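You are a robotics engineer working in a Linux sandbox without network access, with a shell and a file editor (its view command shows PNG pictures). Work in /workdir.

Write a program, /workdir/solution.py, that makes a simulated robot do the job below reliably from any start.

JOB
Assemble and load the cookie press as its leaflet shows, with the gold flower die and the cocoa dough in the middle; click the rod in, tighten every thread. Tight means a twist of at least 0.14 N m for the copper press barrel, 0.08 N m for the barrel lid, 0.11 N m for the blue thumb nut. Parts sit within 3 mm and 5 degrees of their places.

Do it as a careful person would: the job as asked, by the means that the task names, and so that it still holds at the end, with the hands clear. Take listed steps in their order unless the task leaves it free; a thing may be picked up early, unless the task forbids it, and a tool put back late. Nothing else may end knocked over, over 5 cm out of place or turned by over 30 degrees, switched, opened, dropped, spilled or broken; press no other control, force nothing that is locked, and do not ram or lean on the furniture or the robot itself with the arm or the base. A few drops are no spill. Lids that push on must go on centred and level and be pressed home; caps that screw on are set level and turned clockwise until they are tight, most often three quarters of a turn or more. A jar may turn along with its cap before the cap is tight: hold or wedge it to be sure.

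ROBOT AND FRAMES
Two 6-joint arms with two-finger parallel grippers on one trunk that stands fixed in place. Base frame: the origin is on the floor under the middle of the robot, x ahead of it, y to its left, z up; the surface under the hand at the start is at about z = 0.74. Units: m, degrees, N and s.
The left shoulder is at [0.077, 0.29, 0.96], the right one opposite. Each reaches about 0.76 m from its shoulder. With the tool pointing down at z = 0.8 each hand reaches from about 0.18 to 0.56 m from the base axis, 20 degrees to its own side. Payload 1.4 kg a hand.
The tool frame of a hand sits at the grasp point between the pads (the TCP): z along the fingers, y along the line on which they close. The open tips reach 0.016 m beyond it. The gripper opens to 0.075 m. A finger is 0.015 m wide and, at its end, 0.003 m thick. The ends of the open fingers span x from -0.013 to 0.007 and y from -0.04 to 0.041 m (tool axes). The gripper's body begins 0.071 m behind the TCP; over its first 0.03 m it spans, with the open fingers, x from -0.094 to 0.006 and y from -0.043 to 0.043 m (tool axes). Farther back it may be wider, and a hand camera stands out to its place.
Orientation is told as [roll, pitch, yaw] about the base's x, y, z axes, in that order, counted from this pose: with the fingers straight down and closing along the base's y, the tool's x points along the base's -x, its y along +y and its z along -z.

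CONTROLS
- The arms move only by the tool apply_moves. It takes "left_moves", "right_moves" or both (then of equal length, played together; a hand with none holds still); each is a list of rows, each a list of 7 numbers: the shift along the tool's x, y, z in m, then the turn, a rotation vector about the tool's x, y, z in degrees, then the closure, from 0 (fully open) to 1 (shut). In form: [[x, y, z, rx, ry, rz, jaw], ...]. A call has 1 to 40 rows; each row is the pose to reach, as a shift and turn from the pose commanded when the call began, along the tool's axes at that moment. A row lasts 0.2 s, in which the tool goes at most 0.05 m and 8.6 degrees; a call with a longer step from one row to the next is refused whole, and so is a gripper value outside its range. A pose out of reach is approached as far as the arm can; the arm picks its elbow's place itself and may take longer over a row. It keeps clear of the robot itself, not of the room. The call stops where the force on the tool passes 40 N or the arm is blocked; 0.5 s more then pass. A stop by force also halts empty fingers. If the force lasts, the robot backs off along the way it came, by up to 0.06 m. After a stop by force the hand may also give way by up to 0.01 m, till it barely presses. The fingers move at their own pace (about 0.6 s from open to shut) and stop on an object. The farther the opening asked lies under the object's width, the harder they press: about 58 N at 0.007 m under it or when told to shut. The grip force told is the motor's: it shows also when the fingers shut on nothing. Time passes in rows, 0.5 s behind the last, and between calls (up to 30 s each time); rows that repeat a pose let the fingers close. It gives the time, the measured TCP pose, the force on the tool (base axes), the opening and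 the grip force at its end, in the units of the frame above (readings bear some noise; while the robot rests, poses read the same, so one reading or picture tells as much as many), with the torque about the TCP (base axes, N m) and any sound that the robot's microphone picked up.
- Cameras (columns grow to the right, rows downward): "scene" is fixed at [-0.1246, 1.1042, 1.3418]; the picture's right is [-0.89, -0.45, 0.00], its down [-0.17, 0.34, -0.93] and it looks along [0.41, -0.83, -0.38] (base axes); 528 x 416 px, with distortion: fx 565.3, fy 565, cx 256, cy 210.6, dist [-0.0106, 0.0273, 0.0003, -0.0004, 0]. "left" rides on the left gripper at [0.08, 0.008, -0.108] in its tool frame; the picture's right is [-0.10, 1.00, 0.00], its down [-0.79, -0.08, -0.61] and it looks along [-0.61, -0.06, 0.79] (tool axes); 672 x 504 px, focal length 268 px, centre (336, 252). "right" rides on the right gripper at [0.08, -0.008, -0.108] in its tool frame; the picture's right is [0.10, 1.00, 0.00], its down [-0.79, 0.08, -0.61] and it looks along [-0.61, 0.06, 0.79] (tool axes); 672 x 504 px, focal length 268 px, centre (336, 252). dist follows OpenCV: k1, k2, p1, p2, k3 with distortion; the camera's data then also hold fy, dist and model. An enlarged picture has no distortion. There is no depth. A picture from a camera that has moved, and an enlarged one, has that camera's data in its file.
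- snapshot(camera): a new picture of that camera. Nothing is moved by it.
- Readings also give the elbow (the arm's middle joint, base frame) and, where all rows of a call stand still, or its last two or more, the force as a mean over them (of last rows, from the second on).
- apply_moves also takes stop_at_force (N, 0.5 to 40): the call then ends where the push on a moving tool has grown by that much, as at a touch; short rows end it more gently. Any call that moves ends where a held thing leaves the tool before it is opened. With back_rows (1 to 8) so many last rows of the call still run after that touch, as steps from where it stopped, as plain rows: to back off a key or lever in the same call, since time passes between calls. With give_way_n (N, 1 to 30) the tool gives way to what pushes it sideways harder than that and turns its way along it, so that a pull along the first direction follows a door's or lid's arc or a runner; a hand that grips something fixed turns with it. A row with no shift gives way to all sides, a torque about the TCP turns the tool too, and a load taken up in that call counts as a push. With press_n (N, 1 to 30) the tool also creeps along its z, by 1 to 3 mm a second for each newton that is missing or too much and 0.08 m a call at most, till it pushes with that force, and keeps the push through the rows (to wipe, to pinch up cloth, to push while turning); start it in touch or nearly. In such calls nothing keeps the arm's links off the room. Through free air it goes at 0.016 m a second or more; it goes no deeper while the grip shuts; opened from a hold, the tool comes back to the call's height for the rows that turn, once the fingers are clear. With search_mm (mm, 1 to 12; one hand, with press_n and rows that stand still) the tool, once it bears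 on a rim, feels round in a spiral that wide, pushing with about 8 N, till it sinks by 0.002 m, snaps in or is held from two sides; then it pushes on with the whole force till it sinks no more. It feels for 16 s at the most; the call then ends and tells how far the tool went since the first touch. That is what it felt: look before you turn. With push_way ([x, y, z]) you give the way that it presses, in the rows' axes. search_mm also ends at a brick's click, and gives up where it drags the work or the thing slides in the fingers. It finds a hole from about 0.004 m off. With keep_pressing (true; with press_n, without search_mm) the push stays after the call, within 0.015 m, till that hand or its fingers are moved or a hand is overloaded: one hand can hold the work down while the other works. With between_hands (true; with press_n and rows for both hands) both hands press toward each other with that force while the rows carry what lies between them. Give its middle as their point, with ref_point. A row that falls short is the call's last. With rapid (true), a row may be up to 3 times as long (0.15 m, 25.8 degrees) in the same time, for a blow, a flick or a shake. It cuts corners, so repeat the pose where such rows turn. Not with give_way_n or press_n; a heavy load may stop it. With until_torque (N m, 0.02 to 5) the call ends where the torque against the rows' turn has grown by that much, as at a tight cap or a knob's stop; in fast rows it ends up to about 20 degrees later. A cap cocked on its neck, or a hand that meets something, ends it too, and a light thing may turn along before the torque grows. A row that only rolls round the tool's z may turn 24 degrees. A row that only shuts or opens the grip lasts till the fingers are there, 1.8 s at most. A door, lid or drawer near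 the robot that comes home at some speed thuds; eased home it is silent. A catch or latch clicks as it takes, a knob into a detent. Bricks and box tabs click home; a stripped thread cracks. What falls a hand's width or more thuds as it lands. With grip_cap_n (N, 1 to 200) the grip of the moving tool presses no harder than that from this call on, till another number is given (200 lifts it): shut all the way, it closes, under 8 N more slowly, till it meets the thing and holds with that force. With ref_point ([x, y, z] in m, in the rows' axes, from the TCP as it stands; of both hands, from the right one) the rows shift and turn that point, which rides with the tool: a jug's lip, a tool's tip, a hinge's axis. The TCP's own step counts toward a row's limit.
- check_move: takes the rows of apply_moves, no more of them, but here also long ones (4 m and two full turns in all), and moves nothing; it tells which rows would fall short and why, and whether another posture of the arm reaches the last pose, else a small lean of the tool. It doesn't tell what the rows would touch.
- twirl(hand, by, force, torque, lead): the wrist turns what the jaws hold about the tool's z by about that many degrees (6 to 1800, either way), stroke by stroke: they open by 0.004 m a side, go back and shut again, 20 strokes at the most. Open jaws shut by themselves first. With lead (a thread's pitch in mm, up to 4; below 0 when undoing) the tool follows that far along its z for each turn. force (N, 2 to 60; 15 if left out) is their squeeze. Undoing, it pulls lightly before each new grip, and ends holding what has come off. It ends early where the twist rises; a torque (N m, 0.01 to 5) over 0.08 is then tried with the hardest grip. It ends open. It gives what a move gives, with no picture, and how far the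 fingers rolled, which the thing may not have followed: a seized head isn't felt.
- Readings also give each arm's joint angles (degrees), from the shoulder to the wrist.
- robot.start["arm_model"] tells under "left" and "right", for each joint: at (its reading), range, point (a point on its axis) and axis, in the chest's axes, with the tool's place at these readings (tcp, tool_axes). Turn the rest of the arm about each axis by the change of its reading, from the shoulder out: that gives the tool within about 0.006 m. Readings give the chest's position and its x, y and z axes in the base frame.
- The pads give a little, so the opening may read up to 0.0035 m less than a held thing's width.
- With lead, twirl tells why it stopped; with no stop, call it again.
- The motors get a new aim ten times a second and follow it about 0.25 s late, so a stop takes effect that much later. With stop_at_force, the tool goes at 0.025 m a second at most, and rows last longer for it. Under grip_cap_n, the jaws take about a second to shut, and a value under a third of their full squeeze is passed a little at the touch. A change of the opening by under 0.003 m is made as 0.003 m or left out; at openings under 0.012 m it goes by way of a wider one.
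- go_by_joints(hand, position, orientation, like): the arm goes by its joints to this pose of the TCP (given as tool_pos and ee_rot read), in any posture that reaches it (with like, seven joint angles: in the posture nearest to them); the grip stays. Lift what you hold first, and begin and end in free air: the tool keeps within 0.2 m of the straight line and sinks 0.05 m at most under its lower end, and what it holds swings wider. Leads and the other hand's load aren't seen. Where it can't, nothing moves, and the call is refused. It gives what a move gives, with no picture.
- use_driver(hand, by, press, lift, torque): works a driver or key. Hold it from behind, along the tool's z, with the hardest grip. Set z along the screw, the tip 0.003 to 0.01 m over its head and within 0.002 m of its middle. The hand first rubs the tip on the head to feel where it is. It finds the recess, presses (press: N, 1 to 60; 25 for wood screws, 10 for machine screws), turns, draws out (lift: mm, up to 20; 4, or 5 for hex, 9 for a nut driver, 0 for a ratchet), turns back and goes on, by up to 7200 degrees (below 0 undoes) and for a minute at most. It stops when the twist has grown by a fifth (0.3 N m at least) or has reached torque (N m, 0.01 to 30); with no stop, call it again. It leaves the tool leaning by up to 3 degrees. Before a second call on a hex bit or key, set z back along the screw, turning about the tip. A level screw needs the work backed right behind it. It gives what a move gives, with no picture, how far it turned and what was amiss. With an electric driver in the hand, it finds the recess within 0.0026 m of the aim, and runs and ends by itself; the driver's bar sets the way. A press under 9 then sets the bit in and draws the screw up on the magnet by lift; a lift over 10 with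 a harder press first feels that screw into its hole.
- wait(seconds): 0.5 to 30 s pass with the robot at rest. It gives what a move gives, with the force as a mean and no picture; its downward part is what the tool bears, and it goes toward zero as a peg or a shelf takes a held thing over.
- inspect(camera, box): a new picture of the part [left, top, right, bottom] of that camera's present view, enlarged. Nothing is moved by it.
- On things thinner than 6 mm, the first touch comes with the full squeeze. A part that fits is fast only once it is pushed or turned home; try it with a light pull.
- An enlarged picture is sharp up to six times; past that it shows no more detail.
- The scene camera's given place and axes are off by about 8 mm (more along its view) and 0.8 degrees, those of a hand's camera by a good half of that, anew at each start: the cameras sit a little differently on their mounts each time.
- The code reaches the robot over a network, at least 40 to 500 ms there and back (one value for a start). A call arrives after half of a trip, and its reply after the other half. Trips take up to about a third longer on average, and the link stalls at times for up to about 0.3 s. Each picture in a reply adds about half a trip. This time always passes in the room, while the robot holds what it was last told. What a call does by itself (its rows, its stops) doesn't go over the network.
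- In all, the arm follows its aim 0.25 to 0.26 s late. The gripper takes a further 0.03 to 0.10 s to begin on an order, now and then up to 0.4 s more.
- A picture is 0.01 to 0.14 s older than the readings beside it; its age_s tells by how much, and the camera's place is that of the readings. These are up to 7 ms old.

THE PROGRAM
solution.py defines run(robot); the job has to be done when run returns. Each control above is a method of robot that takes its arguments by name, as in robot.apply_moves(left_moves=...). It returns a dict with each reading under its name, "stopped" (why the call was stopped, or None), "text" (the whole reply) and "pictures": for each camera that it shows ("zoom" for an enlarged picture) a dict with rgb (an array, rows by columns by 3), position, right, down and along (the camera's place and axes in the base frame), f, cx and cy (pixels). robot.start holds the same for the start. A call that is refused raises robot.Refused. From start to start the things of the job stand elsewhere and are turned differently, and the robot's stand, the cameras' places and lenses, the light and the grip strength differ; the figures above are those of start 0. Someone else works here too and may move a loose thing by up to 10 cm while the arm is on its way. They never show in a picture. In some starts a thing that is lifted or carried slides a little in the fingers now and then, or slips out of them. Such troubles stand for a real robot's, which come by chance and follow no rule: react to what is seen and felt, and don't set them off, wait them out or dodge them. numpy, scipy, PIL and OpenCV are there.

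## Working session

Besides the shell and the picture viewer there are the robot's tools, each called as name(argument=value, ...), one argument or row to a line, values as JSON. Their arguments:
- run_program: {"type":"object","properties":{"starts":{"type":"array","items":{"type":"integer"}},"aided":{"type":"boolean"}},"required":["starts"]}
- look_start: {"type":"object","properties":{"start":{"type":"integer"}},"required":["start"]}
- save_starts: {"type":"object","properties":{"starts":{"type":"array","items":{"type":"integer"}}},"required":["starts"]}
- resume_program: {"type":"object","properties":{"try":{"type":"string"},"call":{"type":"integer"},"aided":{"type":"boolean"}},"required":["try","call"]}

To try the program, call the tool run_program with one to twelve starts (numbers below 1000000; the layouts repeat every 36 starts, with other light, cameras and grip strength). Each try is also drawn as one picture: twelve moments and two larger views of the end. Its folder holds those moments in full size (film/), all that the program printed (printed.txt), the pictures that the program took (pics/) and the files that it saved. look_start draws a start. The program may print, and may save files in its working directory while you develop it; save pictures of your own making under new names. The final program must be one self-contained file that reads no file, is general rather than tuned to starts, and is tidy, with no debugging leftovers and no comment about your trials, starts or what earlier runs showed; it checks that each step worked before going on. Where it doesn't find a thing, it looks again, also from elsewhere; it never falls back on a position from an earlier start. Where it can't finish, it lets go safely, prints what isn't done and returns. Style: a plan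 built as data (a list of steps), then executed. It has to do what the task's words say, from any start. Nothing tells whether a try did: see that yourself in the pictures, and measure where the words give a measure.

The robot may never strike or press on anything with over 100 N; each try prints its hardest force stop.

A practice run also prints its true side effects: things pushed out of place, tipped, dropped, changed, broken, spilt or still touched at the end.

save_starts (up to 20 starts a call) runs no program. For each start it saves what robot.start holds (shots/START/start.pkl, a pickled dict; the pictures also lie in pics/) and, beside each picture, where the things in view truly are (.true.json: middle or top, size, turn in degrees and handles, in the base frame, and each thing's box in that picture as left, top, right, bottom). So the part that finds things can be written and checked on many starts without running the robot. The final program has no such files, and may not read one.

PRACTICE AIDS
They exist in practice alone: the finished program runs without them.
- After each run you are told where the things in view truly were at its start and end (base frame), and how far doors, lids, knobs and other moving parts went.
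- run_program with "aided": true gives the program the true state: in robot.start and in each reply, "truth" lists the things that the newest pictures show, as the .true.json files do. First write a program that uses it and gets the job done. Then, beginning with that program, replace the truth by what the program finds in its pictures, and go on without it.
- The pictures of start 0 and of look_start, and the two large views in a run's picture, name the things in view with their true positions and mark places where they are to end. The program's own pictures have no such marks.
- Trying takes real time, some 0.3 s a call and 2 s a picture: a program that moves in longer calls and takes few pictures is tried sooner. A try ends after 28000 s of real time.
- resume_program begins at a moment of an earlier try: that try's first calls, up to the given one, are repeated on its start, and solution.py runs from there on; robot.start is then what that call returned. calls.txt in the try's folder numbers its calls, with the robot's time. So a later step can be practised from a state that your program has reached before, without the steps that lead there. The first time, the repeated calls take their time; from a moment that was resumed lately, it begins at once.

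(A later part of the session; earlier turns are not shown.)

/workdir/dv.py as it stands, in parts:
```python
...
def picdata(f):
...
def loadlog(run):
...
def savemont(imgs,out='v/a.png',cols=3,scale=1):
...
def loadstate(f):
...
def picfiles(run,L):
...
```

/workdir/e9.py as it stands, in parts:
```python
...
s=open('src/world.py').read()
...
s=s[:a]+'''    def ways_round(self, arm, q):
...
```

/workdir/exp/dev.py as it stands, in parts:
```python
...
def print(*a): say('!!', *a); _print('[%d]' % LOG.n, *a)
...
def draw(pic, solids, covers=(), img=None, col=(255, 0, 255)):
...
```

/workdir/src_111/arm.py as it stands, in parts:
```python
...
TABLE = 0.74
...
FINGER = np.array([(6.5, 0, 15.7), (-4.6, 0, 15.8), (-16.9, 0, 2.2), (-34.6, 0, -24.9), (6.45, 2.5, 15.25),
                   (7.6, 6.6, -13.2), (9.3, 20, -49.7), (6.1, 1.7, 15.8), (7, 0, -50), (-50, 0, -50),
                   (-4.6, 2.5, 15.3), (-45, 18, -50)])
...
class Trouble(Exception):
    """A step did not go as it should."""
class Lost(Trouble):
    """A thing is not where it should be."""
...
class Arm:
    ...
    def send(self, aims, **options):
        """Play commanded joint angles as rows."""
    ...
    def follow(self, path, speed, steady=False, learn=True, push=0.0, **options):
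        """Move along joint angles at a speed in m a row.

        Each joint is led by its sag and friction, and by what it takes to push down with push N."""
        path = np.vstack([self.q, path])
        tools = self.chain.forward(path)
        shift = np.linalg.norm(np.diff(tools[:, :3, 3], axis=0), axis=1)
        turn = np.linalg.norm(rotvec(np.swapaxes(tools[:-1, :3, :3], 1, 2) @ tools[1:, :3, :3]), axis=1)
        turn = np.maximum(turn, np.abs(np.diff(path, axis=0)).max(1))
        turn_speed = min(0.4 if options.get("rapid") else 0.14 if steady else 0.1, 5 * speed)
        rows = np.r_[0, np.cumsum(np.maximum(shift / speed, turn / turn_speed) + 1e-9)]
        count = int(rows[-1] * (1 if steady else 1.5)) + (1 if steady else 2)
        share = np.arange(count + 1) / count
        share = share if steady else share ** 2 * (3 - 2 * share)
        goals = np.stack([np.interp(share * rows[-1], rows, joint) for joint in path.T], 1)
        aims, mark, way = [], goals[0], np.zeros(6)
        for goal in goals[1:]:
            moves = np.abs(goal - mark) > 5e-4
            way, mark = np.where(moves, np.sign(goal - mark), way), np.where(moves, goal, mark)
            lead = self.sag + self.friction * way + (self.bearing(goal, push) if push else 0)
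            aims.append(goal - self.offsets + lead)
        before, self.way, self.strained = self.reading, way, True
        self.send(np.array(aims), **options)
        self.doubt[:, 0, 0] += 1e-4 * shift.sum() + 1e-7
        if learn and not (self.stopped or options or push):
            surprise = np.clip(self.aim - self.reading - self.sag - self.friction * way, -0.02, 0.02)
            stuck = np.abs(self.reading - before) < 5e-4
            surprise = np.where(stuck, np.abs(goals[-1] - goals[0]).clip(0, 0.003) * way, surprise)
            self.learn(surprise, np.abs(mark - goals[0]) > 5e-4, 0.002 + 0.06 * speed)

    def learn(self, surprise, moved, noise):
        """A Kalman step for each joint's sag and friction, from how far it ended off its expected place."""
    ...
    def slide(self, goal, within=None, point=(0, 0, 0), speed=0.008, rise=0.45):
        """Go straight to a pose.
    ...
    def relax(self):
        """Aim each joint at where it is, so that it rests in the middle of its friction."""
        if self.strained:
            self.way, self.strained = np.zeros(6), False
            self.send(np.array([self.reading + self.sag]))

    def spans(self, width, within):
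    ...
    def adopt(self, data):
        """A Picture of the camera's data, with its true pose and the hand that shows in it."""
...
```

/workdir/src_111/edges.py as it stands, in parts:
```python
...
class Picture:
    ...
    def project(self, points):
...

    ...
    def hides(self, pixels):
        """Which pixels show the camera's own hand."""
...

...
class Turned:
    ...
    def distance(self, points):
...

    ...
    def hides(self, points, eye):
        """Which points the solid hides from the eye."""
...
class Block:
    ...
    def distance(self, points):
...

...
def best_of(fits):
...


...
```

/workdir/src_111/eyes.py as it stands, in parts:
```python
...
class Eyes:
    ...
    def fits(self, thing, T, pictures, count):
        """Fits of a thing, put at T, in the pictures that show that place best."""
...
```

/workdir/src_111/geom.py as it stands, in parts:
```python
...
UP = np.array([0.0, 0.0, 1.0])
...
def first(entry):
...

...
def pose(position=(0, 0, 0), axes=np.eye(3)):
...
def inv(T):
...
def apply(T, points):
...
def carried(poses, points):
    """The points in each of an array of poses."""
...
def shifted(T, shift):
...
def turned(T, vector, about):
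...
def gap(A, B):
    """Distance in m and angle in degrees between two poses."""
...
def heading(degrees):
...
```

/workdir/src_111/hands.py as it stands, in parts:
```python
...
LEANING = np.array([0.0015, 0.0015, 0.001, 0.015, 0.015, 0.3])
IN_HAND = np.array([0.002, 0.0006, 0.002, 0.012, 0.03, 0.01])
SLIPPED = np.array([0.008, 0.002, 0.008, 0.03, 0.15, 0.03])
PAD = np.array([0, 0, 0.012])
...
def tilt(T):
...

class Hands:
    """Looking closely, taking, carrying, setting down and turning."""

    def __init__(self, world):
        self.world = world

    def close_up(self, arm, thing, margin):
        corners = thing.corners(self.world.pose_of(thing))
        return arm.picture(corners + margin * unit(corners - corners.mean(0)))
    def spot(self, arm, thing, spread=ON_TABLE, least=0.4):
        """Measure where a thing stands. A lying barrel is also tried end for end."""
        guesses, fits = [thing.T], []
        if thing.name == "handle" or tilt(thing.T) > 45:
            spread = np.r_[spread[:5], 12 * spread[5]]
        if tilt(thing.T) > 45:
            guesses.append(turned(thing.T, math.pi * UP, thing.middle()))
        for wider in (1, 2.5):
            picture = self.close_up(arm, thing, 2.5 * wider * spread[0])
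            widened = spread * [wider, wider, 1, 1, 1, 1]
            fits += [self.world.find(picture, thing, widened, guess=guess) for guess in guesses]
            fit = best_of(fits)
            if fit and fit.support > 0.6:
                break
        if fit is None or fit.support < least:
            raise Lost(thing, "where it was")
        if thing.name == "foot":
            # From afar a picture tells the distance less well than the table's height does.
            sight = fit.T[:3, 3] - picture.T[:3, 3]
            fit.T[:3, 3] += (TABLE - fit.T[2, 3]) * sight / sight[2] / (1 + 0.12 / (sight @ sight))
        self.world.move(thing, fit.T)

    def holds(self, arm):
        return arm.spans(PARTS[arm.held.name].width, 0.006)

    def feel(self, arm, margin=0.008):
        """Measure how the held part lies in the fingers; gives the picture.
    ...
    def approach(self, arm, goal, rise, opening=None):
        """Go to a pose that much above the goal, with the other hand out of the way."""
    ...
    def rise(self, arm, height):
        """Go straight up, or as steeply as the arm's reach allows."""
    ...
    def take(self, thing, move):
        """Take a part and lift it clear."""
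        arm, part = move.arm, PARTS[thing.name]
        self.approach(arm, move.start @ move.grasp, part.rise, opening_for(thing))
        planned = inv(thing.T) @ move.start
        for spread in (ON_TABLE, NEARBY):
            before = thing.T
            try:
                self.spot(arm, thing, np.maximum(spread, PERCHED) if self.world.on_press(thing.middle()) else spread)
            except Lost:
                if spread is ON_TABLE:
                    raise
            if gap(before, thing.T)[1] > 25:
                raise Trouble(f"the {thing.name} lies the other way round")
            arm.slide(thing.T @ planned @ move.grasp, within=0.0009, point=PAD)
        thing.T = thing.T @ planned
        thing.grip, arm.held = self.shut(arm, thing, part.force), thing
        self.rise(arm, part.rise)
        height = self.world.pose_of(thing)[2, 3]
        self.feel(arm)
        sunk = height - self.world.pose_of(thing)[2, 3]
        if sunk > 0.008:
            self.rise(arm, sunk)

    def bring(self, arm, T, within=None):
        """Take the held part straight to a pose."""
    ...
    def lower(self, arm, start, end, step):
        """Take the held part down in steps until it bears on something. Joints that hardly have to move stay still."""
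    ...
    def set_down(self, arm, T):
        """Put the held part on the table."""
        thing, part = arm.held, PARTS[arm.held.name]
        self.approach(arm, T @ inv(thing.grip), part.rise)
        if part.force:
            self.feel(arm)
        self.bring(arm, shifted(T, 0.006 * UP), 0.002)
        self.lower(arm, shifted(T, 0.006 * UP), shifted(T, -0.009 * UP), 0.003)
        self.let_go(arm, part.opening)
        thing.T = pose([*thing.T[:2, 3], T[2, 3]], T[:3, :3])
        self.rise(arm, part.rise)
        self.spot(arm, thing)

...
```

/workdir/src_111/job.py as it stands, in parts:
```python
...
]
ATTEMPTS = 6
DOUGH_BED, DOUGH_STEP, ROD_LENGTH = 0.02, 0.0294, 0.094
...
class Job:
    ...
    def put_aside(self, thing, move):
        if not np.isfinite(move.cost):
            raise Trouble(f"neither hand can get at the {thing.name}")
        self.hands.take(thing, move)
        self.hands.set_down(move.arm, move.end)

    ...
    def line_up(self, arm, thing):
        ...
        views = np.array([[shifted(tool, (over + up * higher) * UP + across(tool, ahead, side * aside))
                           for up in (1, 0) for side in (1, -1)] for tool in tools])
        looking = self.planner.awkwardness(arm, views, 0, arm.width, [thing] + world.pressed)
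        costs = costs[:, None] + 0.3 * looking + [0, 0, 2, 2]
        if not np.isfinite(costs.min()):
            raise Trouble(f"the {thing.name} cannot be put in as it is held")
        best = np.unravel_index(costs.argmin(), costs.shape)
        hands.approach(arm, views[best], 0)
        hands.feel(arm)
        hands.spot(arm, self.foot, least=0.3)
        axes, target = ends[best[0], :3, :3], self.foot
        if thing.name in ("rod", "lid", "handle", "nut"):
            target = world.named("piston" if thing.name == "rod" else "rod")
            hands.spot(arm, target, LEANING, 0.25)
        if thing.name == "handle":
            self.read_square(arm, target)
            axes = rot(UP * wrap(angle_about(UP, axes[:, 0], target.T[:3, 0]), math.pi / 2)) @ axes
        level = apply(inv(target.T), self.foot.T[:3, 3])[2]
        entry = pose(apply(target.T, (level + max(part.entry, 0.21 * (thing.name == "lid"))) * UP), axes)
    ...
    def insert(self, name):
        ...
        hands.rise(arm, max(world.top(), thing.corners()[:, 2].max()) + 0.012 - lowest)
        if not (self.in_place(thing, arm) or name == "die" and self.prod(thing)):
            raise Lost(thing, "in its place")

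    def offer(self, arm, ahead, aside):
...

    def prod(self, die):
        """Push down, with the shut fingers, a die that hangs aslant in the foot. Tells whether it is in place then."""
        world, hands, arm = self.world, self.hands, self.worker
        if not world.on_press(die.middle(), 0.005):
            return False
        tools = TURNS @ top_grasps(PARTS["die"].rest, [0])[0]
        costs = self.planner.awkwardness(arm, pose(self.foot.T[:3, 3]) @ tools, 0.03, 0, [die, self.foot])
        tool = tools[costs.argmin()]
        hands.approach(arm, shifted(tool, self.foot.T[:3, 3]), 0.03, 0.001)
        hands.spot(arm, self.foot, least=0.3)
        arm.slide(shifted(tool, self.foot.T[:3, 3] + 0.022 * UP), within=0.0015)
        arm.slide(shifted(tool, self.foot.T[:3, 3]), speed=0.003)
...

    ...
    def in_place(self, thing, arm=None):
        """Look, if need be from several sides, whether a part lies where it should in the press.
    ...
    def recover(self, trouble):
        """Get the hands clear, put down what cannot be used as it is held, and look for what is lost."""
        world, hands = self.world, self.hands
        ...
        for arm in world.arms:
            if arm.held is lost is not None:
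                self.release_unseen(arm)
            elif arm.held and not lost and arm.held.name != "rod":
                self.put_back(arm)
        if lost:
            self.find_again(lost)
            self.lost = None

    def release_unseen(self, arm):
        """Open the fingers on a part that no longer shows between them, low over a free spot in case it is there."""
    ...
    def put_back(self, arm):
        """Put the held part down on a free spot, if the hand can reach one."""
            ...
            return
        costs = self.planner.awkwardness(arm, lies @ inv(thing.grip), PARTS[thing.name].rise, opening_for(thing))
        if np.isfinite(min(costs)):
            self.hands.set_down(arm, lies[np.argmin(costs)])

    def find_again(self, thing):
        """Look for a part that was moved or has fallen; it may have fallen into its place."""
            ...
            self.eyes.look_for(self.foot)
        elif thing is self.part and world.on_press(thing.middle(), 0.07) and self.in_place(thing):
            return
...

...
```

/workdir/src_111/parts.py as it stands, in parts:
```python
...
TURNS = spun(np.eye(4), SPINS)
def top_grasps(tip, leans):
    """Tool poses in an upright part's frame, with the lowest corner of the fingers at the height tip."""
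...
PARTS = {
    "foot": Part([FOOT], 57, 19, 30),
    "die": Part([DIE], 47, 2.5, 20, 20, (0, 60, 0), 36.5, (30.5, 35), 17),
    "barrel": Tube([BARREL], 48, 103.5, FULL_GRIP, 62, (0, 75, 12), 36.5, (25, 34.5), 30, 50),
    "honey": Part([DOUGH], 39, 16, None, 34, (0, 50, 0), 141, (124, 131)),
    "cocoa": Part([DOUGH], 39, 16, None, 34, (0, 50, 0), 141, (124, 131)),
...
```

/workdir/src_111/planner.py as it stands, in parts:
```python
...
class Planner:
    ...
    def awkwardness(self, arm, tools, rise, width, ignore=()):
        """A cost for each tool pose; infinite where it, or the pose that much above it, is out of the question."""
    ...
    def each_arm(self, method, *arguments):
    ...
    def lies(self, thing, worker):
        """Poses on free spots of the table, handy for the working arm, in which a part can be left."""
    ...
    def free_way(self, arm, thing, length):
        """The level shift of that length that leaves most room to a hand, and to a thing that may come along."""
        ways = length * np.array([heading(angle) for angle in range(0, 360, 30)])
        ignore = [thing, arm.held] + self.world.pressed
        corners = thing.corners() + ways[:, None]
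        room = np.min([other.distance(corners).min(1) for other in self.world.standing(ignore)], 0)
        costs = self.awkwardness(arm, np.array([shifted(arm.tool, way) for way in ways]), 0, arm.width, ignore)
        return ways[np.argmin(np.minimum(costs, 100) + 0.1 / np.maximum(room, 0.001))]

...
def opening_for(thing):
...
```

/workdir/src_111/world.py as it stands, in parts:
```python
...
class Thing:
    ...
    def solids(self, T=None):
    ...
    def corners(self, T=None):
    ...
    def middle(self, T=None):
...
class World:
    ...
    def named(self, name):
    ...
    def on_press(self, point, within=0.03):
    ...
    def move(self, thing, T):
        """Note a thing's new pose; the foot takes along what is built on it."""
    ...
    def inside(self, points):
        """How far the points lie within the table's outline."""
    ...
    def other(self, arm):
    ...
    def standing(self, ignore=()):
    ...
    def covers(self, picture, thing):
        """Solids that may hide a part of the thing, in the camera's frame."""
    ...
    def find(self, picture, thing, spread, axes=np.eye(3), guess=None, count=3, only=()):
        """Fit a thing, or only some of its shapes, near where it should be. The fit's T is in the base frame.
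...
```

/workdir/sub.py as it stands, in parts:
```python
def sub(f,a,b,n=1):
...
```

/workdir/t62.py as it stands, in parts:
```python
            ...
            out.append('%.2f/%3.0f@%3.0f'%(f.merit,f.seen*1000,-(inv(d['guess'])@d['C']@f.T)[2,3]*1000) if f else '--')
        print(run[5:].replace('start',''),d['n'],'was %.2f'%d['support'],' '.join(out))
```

```bash
cd /workdir && cat > t105.py <<'EOF'
from dv import *
run='runs/'+sys.argv[1]; L=loadlog(run); pf=picfiles(run,L); job=loadstate(run+'/state_%s.pkl'%sys.argv[2]); W=job.world
ims=[]
for n in map(int,sys.argv[3:]):
    d=[x[3] for x in L if x[1]=='note' and x[2]=='find' and x[3]['n']==n][0]
    arm=getattr(W,d['side']); arm.width=d['width']; pic=arm.adopt(picdata(pf[n])); th=W.named(d['name']); th.T=d['guess']
    t=time.time(); fits=[]
    for a in range(0,360,60):
        g=turned(th.T,0.4*heading(a),th.middle()); g=shifted(g,(th.corners()[:,2].min()-th.corners(g)[:,2].min())*UP)
        fits.append(W.find(pic,th,[.004,.004,.005,.15,.15,.004],guess=g,count=2))
    f=best_of(fits)
    print(n,'was %.2f'%d['support'],[round(x.support,2) if x else None for x in fits],'tilt %.0f'%tilt(f.T),(th.middle(f.T)*1000).round(1),'low %.1f'%(th.corners(f.T)[:,2].min()*1000-740),'%.1fs'%(time.time()-t))
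    ims.append(draw(pic,th.solids(inv(pic.T)@f.T),W.covers(pic,th)))
savemont(ims,scale=.6)
EOF
python3 t105.py 111_start106 02 127 128 139 140 142 143 && cp v/a.png v/b.png && python3 t105.py 111_start123 02 99 103 107 111 179 180
```

```text
127 was 0.35 [np.float64(0.25), np.float64(0.25), np.float64(0.24), np.float64(0.87), np.float64(0.88), np.float64(0.72)] tilt 23 [497.1 285.5 754.4] low 2.2 0.4s
128 was 0.40 [np.float64(0.28), np.float64(0.25), np.float64(0.28), np.float64(0.87), np.float64(0.87), np.float64(0.8)] tilt 24 [497.1 285.5 754.4] low 2.1 0.3s
139 was 0.37 [np.float64(0.28), np.float64(0.24), np.float64(0.29), np.float64(0.88), np.float64(0.9), np.float64(0.35)] tilt 24 [497.1 282.7 754.7] low 2.3 0.4s
140 was 0.41 [np.float64(0.32), np.float64(0.27), np.float64(0.3), np.float64(0.87), np.float64(0.88), np.float64(0.34)] tilt 24 [496.7 282.8 754.5] low 2.1 0.3s
142 was 0.30 [np.float64(0.24), np.float64(0.21), np.float64(0.26), np.float64(0.4), np.float64(0.89), np.float64(0.35)] tilt 24 [496.6 283.  754.2] low 1.6 0.4s
143 was 0.31 [np.float64(0.27), np.float64(0.23), np.float64(0.25), np.float64(0.33), np.float64(0.89), np.float64(0.36)] tilt 24 [496.6 283.4 754. ] low 1.5 0.4s
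99 was 0.29 [np.float64(0.27), np.float64(0.31), np.float64(0.43), np.float64(0.37), np.float64(0.28), np.float64(0.25)] tilt 26 [332.6 166.9 764.2] low 11.6 0.4s
103 was 0.30 [np.float64(0.23), np.float64(0.28), np.float64(0.6), np.float64(0.38), np.float64(0.35), np.float64(0.25)] tilt 22 [331.6 171.  771.4] low 19.7 0.4s
107 was 0.31 [np.float64(0.26), np.float64(0.24), np.float64(0.36), np.float64(0.32), np.float64(0.29), np.float64(0.27)] tilt 23 [333.1 168.6 766.8] low 15.0 0.4s
111 was 0.39 [np.float64(0.26), np.float64(0.3), np.float64(0.8), np.float64(0.37), np.float64(0.4), np.float64(0.38)] tilt 21 [332.9 167.3 768. ] low 16.8 0.4s
179 was 0.31 [np.float64(0.3), np.float64(0.29), np.float64(0.82), np.float64(0.37), np.float64(0.32), np.float64(0.32)] tilt 21 [332.5 167.6 767.8] low 16.6 0.4s
180 was 0.34 [np.float64(0.33), np.float64(0.32), np.float64(0.77), np.float64(0.42), np.float64(0.37), np.float64(0.34)] tilt 21 [332.5 167.6 767.9] low 16.7 0.3s
```

```bash
cd /workdir && grep -n "^DOUGH\|^DIE \|^DIE=" -A1 src/shapes.py; grep -n "def spun" -A6 src/geom.py; grep -n "def carried" -A4 src/geom.py; grep -n "def hand_axes" -A5 src/geom.py; cat > e20.py <<'EOF'
from sub import sub
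# servo
sub('arm', '''            stuck = np.abs(self.reading - before) < 5e-4
            surprise = np.where(stuck, np.abs(goals[-1] - goals[0]).clip(0, 0.003) * way, surprise)
            self.learn(surprise, np.abs(mark - goals[0]) > 5e-4, 0.002 + 0.06 * speed)
''', '''            gone, sent = np.abs(self.reading - before), np.abs(mark - goals[0]) > 5e-4
            surprise = np.where(gone < 5e-4, np.abs(goals[-1] - goals[0]).clip(0, 0.003) * way, surprise)
            # A joint that creeps although it was to stay shows that its sag has changed.
            crept = ~sent & (gone > 0.0025)
            self.doubt[:, 0, 0] += crept * gone ** 2
            self.learn(surprise, sent | crept, 0.002 + 0.06 * speed)
''')
sub('arm', '''            self.way, self.strained = np.zeros(6), False
            self.send(np.array([self.reading + self.sag]))
''', '''            self.follow([self.q], 0.01, steady=True)
            self.strained = False
''')
# leaning parts
sub('hands', '''IN_HAND = np.array(''', '''ASKEW = np.array([0.004, 0.004, 0.005, 0.15, 0.15, 0.05])
IN_HAND = np.array(''')
sub('hands', '''        """Measure where a thing stands. A lying barrel is also tried end for end."""''',
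'''        """Measure where a thing stands. A lying barrel is also tried end for end, and any loose part as leaning."""''')
sub('hands', '''        if tilt(thing.T) > 45:
            guesses.append''', '''        if thing.name == "barrel" and tilt(thing.T) > 45:
            guesses.append''')
sub('hands', '''            if fit and fit.support > 0.6:
                break
        if fit is None or fit.support < least:
''', '''            if fit and fit.support > 0.6:
                break
        else:
            fit = thing not in self.world.pressed and self.leaning(picture, thing) or fit
        if fit is None or fit.support < least:
''')
sub('hands', '''    def holds(self, arm):''', '''    def leaning(self, picture, thing):
        """Fit a part that has come to lean on something. Gives only a good fit."""
        guesses = [turned(thing.T, 0.4 * heading(angle), thing.middle()) for angle in range(0, 360, 45)]
        guesses = [shifted(T, (thing.corners()[:, 2].min() - thing.corners(T)[:, 2].min()) * UP) for T in guesses]
        fit = best_of(self.world.find(picture, thing, ASKEW, guess=T, count=2) for T in guesses)
        return fit if fit and fit.support > 0.72 else None

    def holds(self, arm):''')
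sub('hands', '''            if gap(before, thing.T)[1] > 25:
                raise Trouble(f"the {thing.name} lies the other way round")
            arm.slide(thing.T @ planned @ move.grasp, within=0.0009, point=PAD)
        thing.T = thing.T @ planned
''', '''            if gap(before, thing.T)[1] > 25 or abs(tilt(before) - tilt(thing.T)) > 10:
                raise Trouble(f"the {thing.name} lies another way than was thought")
            arm.slide(thing.T @ planned @ move.grasp, within=0.0009, point=PAD)
        thing.T = thing.T @ planned
        arm.relax()
        arm.slide(thing.T @ move.grasp, within=0.0022, point=PAD, rise=0.8)
''')
# setting down with the fingers sticking out
sub('hands', '''class Hands:''', '''def fingertips(tools):
    """The height of the fingers' lowest corner at tool poses."""
    return carried(tools, FINGER[:4] / 1000)[..., 2].min(-1)


def overhang(tools):
    """How far the hand has to stay above tool poses, lest the fingers touch the table first."""
    return np.clip(TABLE + 0.002 - fingertips(tools), 0, 0.012)


class Hands:''')
sub('hands', '''        self.bring(arm, shifted(T, 0.006 * UP), 0.002)
        self.lower(arm, shifted(T, 0.006 * UP), shifted(T, -0.009 * UP), 0.003)
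''', '''        above = shifted(T, (0.006 + overhang(T @ inv(thing.grip))) * UP)
        self.bring(arm, above, 0.002)
        self.lower(arm, above, shifted(above, -0.015 * UP), 0.003)
''')
sub('job', '''        costs = self.planner.awkwardness(arm, lies @ inv(thing.grip), PARTS[thing.name].rise, opening_for(thing))
        if np.isfinite(min(costs)):
            self.hands.set_down(arm, lies[np.argmin(costs)])
''', '''        tools = lies @ inv(thing.grip)
        lifts = overhang(tools)
        tools[:, 2, 3] += lifts
        costs = self.planner.awkwardness(arm, tools, PARTS[thing.name].rise, opening_for(thing)) + 500 * lifts
        if np.isfinite(costs.min()):
            self.hands.set_down(arm, lies[costs.argmin()])
''')
sub('job', '''            if arm.held is lost is not None:
                self.release_unseen(arm)
            elif arm.held and not lost and arm.held.name != "rod":
                self.put_back(arm)
        if lost:
            self.find_again(lost)
            self.lost = None
''', '''            if arm.held is lost is not None:
                self.release_unseen(arm)
        if lost:
            self.find_again(lost)
            self.lost = None
        for arm in world.arms:
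            if arm.held and arm.held.name != "rod":
                self.put_back(arm)
''')
sub('job', '''        """Get the hands clear, put down what cannot be used as it is held, and look for what is lost."""''',
'''        """Get the hands clear, look for what is lost, and put down what is held, to be taken anew."""''')
sub('job', '''        hands.feel(arm)
        hands.spot(arm, self.foot, least=0.3)
        axes, target''', '''        hands.feel(arm)
        if thing.name in ("die", "lid", "handle", "nut") and fingertips(inv(thing.grip)) < part.tip - 0.0045:
            raise Trouble(f"the {thing.name} sits too deep in the fingers")
        hands.spot(arm, self.foot, least=0.3)
        axes, target''')
# die aslant
sub('job', '''        if not (self.in_place(thing, arm) or name == "die" and self.prod(thing)):
            raise Lost(thing, "in its place")
''', '''        if not self.seated(thing, arm):
            raise Lost(thing, "in its place")
''')
sub('job', '''    def prod(self, die):
        """Push down, with the shut fingers, a die that hangs aslant in the foot. Tells whether it is in place then."""
        world, hands, arm = self.world, self.hands, self.worker
        if not world.on_press(die.middle(), 0.005):
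            return False
        tools = TURNS @ top_grasps(PARTS["die"].rest, [0])[0]
        costs = self.planner.awkwardness(arm, pose(self.foot.T[:3, 3]) @ tools, 0.03, 0, [die, self.foot])
        tool = tools[costs.argmin()]
        hands.approach(arm, shifted(tool, self.foot.T[:3, 3]), 0.03, 0.001)
        hands.spot(arm, self.foot, least=0.3)
''', '''    def seated(self, thing, arm=None):
        return self.in_place(thing, arm) or thing.name == "die" and self.prod(thing)

    def point_at(self, point, ignore):
        """Bring the shut fingers of a hand over a point. Gives the arm, and its pose with their tips there."""
        tools = np.vstack(pose(point) @ TURNS @ top_grasps(0, (0, 20, 34))[:, None])
        costs = np.array(self.planner.each_arm(self.planner.awkwardness, tools, 0.03, 0, ignore))
        if not np.isfinite(costs.min()):
            raise Trouble("neither hand can reach the die")
        which, best = np.unravel_index(costs.argmin(), costs.shape)
        self.hands.approach(self.world.arms[which], tools[best], 0.035, 0.001)
        return self.world.arms[which], tools[best]

    def draw_out(self, die):
        """Pull, with a fingertip in it, a die that lies too close to something to be taken."""
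        place = np.r_[die.middle()[:2], TABLE + 0.008]
        arm, tool = self.point_at(place, [die, self.world.named("die holder")])
        way = self.planner.free_way(arm, die, 0.045)
        arm.slide(tool, speed=0.003)
        arm.slide(shifted(tool, way - 0.004 * UP), speed=0.004)
        self.hands.rise(arm, 0.04)

    def prod(self, die):
        """Push down, with the shut fingers, a die that hangs aslant in the foot. Tells whether it is in place then."""
        hands = self.hands
        arm, tool = self.point_at(apply(self.foot.T, PARTS["die"].rest * UP), [die, self.foot])
        tool = shifted(tool, -self.foot.T[:3, 3])
        hands.spot(arm, self.foot, least=0.3)
''')
sub('job', '''0.07) and self.in_place(thing):''', '''0.07) and self.seated(thing):''')
sub('job', '''            raise Trouble(f"neither hand can get at the {thing.name}")
''', '''            if thing.name == "die":
                self.draw_out(thing)
            raise Lost(thing, "where a hand can get at it")
''')
sub('job', 'ATTEMPTS = 6', 'ATTEMPTS = 8')
sub('planner', '''        ignore = [thing, arm.held] + self.world.pressed
        corners = thing.corners() + ways[:, None]
        room = np.min([other.distance(corners).min(1) for other in self.world.standing(ignore)], 0)
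''', '''        ignore = [thing, arm.held] + (self.world.pressed if thing in self.world.pressed else [])
        corners = thing.corners() + ways[:, None]
        room = np.min([other.distance(corners) for other in self.world.standing(ignore)], 0)
        room = np.minimum(room, self.world.inside(corners)).min(1)
''')
EOF
python3 e20.py
```

```text
24:DIE = Turned([(0, 0), (22.5, 0), (23.5, 1), (23.5, 6.8), (20.3, 6.8), (20.3, 1.9), (0, 1.9)], [2, 3, 4, 5], [2])
25-HOLES = Lines(1000 * DIE.corners,
--
29:DOUGH = Turned([(0, 0), (18, 0), (19.5, 1.6), (19.5, 25.2), (18.3, 28.6), (10, 29.7), (0, 30)],
30-               [], [2], soft=[1, 2, 3, 4])
68:def spun(T, degrees):
69-    """The pose turned about the upright through its origin by each of the angles."""
70-    return np.array([turned(T, UP * math.radians(angle), T[:3, 3]) for angle in degrees])
71-
72-
73-def swing(a, b):
74-    """Rotation vector that takes direction a to direction b."""
54:def carried(poses, points):
55-    """The points in each of an array of poses."""
56-    return np.einsum("...ij,nj->...ni", poses[..., :3, :3], points) + poses[..., None, :3, 3]
57-
58-
98:def hand_axes(yaw, pitch=0.0, roll=0.0):
99-    """Tool axes, fingers down, then rolled, pitched and yawed (degrees)."""
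100-    return Rotation.from_euler("xyz", [roll, pitch, yaw], degrees=True).as_matrix() @ FINGERS_DOWN
101-
102-
103-def rpy(axes):
```

```bash
cd /workdir && cat > t106.py <<'EOF'
from dv import *
run='runs/111_start120'; L=loadlog(run); pf=picfiles(run,L); job=loadstate(run+'/state_06.pkl'); W=job.world
pics=[]
for n,name,args,r in L:
    if name=='snapshot' and 270<n<=321:
        arm=getattr(W,args['camera']); arm.width=.075; pics.append(arm.adopt(picdata(pf[n])))
ims=[]
P=np.array([0.479,0.204,0.759])
for p in pics:
    s=apply(inv(p.T),P); px=p.project(s[None])[0]
    if s[2]>0 and 40<px[0]<632 and 40<px[1]<464 and not p.hides(px[None])[0]:
        x,y=px.astype(int); ims.append((s[2],cv2.resize(p.rgb[y-40:y+40,x-40:x+40],None,fx=3.5,fy=3.5,interpolation=cv2.INTER_CUBIC)))
ims.sort(key=first); savemont([i for _,i in ims[:8]],cols=4)
pickle.dump(None,open('/tmp/x','wb'))
EOF
python3 t106.py
```

```text
(no output)
```

View /workdir/v/a.png

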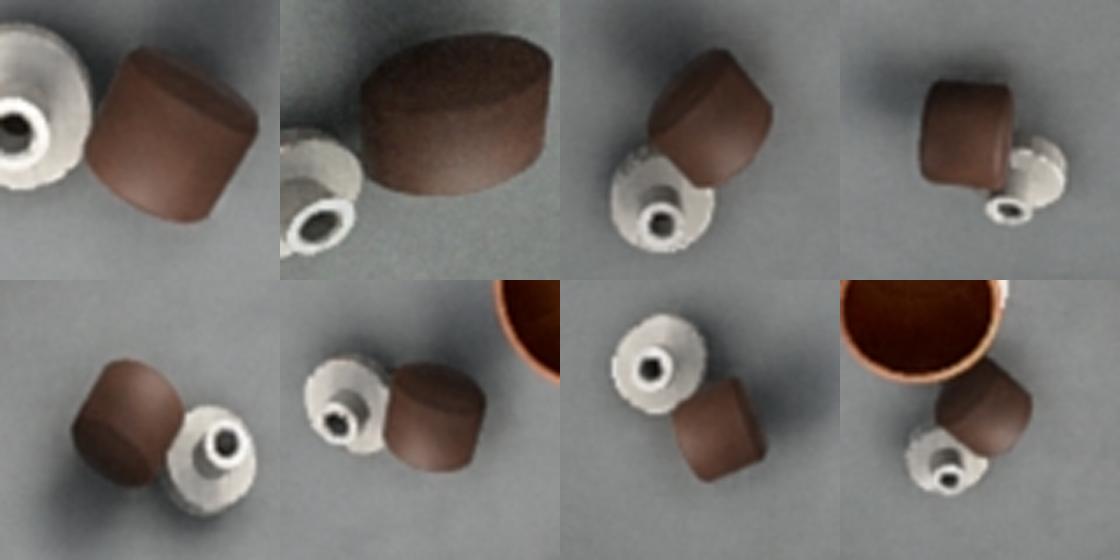

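```bash
cd /workdir && wc -l src/*.py && awk 'length>120' src/*.py | head && cat src/sight.py
```

```text
   332 src/arm.py
   290 src/edges.py
   182 src/eyes.py
   182 src/geom.py
   311 src/hands.py
   547 src/job.py
   112 src/parts.py
   225 src/planner.py
    44 src/shapes.py
   107 src/sight.py
   246 src/world.py
  2578 total


# --- Finding things by their colour -----------------------------------------------------------------------------------

CELL = 0.003
GRID = np.dstack(np.meshgrid(np.arange(0.12, 0.9, CELL), np.arange(-0.42, 0.68, CELL), indexing="ij"))


def over(value, limit, softness=0.06):
    return 0.5 + 0.5 * np.tanh((value - limit) / softness)


def from_above(picture, height):
    """The picture laid on a level plane: colours and weights.

    The colours are the logs of red/green, blue/green and brightness, with those of the table taken off."""
    if height not in picture.maps:
        points = np.dstack([GRID, np.full(GRID.shape[:2], TABLE + height)])
        seen = apply(inv(picture.T), points)
        pixels = picture.project(seen)
        shown = picture.shows(pixels) & (seen[..., 2] > 0.03) & ~picture.hides(pixels)
        far = np.linalg.norm(seen, axis=-1)
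        weight = shown * ((picture.T[2, 3] - TABLE) / far) ** 3 * 0.3 / far
        r, g, b = np.moveaxis(np.log(picture.sample(picture.smooth(), pixels) + 8), -1, 0)
        colour = np.dstack([r - g, b - g, (r + g + b) / 3])
        middle = shown & (np.abs(GRID - [0.43, 0.15]) < [0.17, 0.28]).all(-1)
        colour -= np.median(colour[middle], 0) if middle.sum() > 300 else np.nan
        picture.maps[height] = np.float16(np.nan_to_num(colour)), np.float16(weight * np.isfinite(colour[..., 0]))
    return picture.maps[height]


def colour_map(pictures, height, test):
    """How far each cell passes a colour test, over all the pictures, and how well it was seen."""
    passed = weight = np.float32(0)
    for picture in pictures:
        colour, own = map(np.float32, from_above(picture, height))
        passed, weight = passed + test(*np.moveaxis(colour, -1, 0)) * own, weight + own
    return passed / (weight + 1e-3), weight


def patches(pictures, look, count, near=None):
    """Level poses (best first) at which a patch of the look's colour and size stands out from what is round it."""
    share, _ = colour_map(pictures, look.height, look.colour)
    length, width = look.size
    half = int((length / 2 + 0.02) / CELL)
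    offsets = np.dstack(np.mgrid[-half:half + 1, -half:half + 1]) * CELL
    yaws = np.radians(np.arange(0, 180, 1 / length if length > width else 180))
    scores = []
    for yaw in yaws:
        along, across = np.moveaxis(np.abs(offsets @ rot(yaw * UP)[:2, :2]), -1, 0)
        out = np.hypot(np.maximum(along - (length - width) / 2, 0), across) - width / 2
        inside, rim = out < -0.001, (out > 0.004) & (out < 0.016)
        scores.append(cv2.filter2D(share, -1, (inside / inside.sum() - rim / rim.sum()).astype(np.float32)))
    best, way = np.max(scores, 0), np.argmax(scores, 0)
    if near is not None:
        best[np.linalg.norm(GRID - near[0][:2], axis=-1) > near[1]] = 0
    found = []
    while len(found) < count and best.max() > 0.15:
        at = np.unravel_index(best.argmax(), best.shape)
        found.append((pose([*GRID[at], TABLE], rot(yaws[way[at]] * UP)), best[at]))
        best[np.linalg.norm(GRID - GRID[at], axis=-1) < 0.4 * length + 0.01] = 0
    return found


class Look:
    """How a thing shows from above: a test of its colour, its size and the height it shows at (mm), the least merit
    with which a patch counts as this thing, and the ways it may lie."""

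    def __init__(self, colour, size, height, least, lies=(np.eye(4),)):
        self.colour, self.least, self.lies = colour, least, lies
        self.size, self.height = np.array(size) / 1000, height / 1000


def blue(r, b, light):
    return over(b - r, 0.45)


def wooden(r, b, light):
    return over(r - b, 0.35) * over(-r, -0.36)


def bare(r, b, light):
    return over(-abs(r - b), -0.07, 0.02) * over(light, -0.7)


def lying(radius, length, slope):
    """The two ways in which a round thing lies along x, with its own x down."""
    flat = pose([0, 0, radius], rot([0, math.radians(90 - slope), 0])) @ pose([0, 0, -length / 2])
    return flat, pose(axes=rot(math.pi * UP)) @ flat


LOOKS = {
    "foot": Look(blue, (80, 80), 12, 0.57),
    "lid": Look(blue, (56, 56), 12, 0.57),
    "nut": Look(blue, (27, 27), 12, 0.65),
    "die holder": Look(lambda r, b, light: over(r - b, 0.12) / 2 + over(r - b, 0.35) / 2, (248, 60), 12, 0.64),
    "die": Look(lambda r, b, light: over(-b - r, 0.3), (47, 47), 25, 0.6),
    "plate": Look(lambda r, b, light: np.clip(0.4 + 2.5 * light + 2 * np.clip(r - b, -0.2, 0.2), -0.5, 1),
                  (164, 164), 10, 0.7),
    "cocoa": Look(lambda r, b, light: over(r, 0.19) * over(-light, 0.22, 0.1), (39, 39), 25, 0.78),
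    "honey": Look(lambda r, b, light: over(-b, 0.22) * over(light, -0.15, 0.1), (39, 39), 25, 0.7),
    "barrel": Look(lambda r, b, light: over(r, 0.33) * over(-b, 0.22), (118, 50), 25, 0.6, lying(0.0252, 0.112, 1.5)),
    "rod holder": Look(wooden, (62, 62), 25, 0.8, spun(np.eye(4), range(0, 90, 10))),
    "handle": Look(lambda r, b, light: over(r, 0.17) * over(-light, 0.05, 0.1), (88, 20), 12, 0.74),
    "piston": Look(lambda r, b, light: np.clip(0.5 + 1.5 * light, -1, 1.5) * over(-abs(r - b), -0.2),
                   (41, 41), 12, 0.62),
}
```

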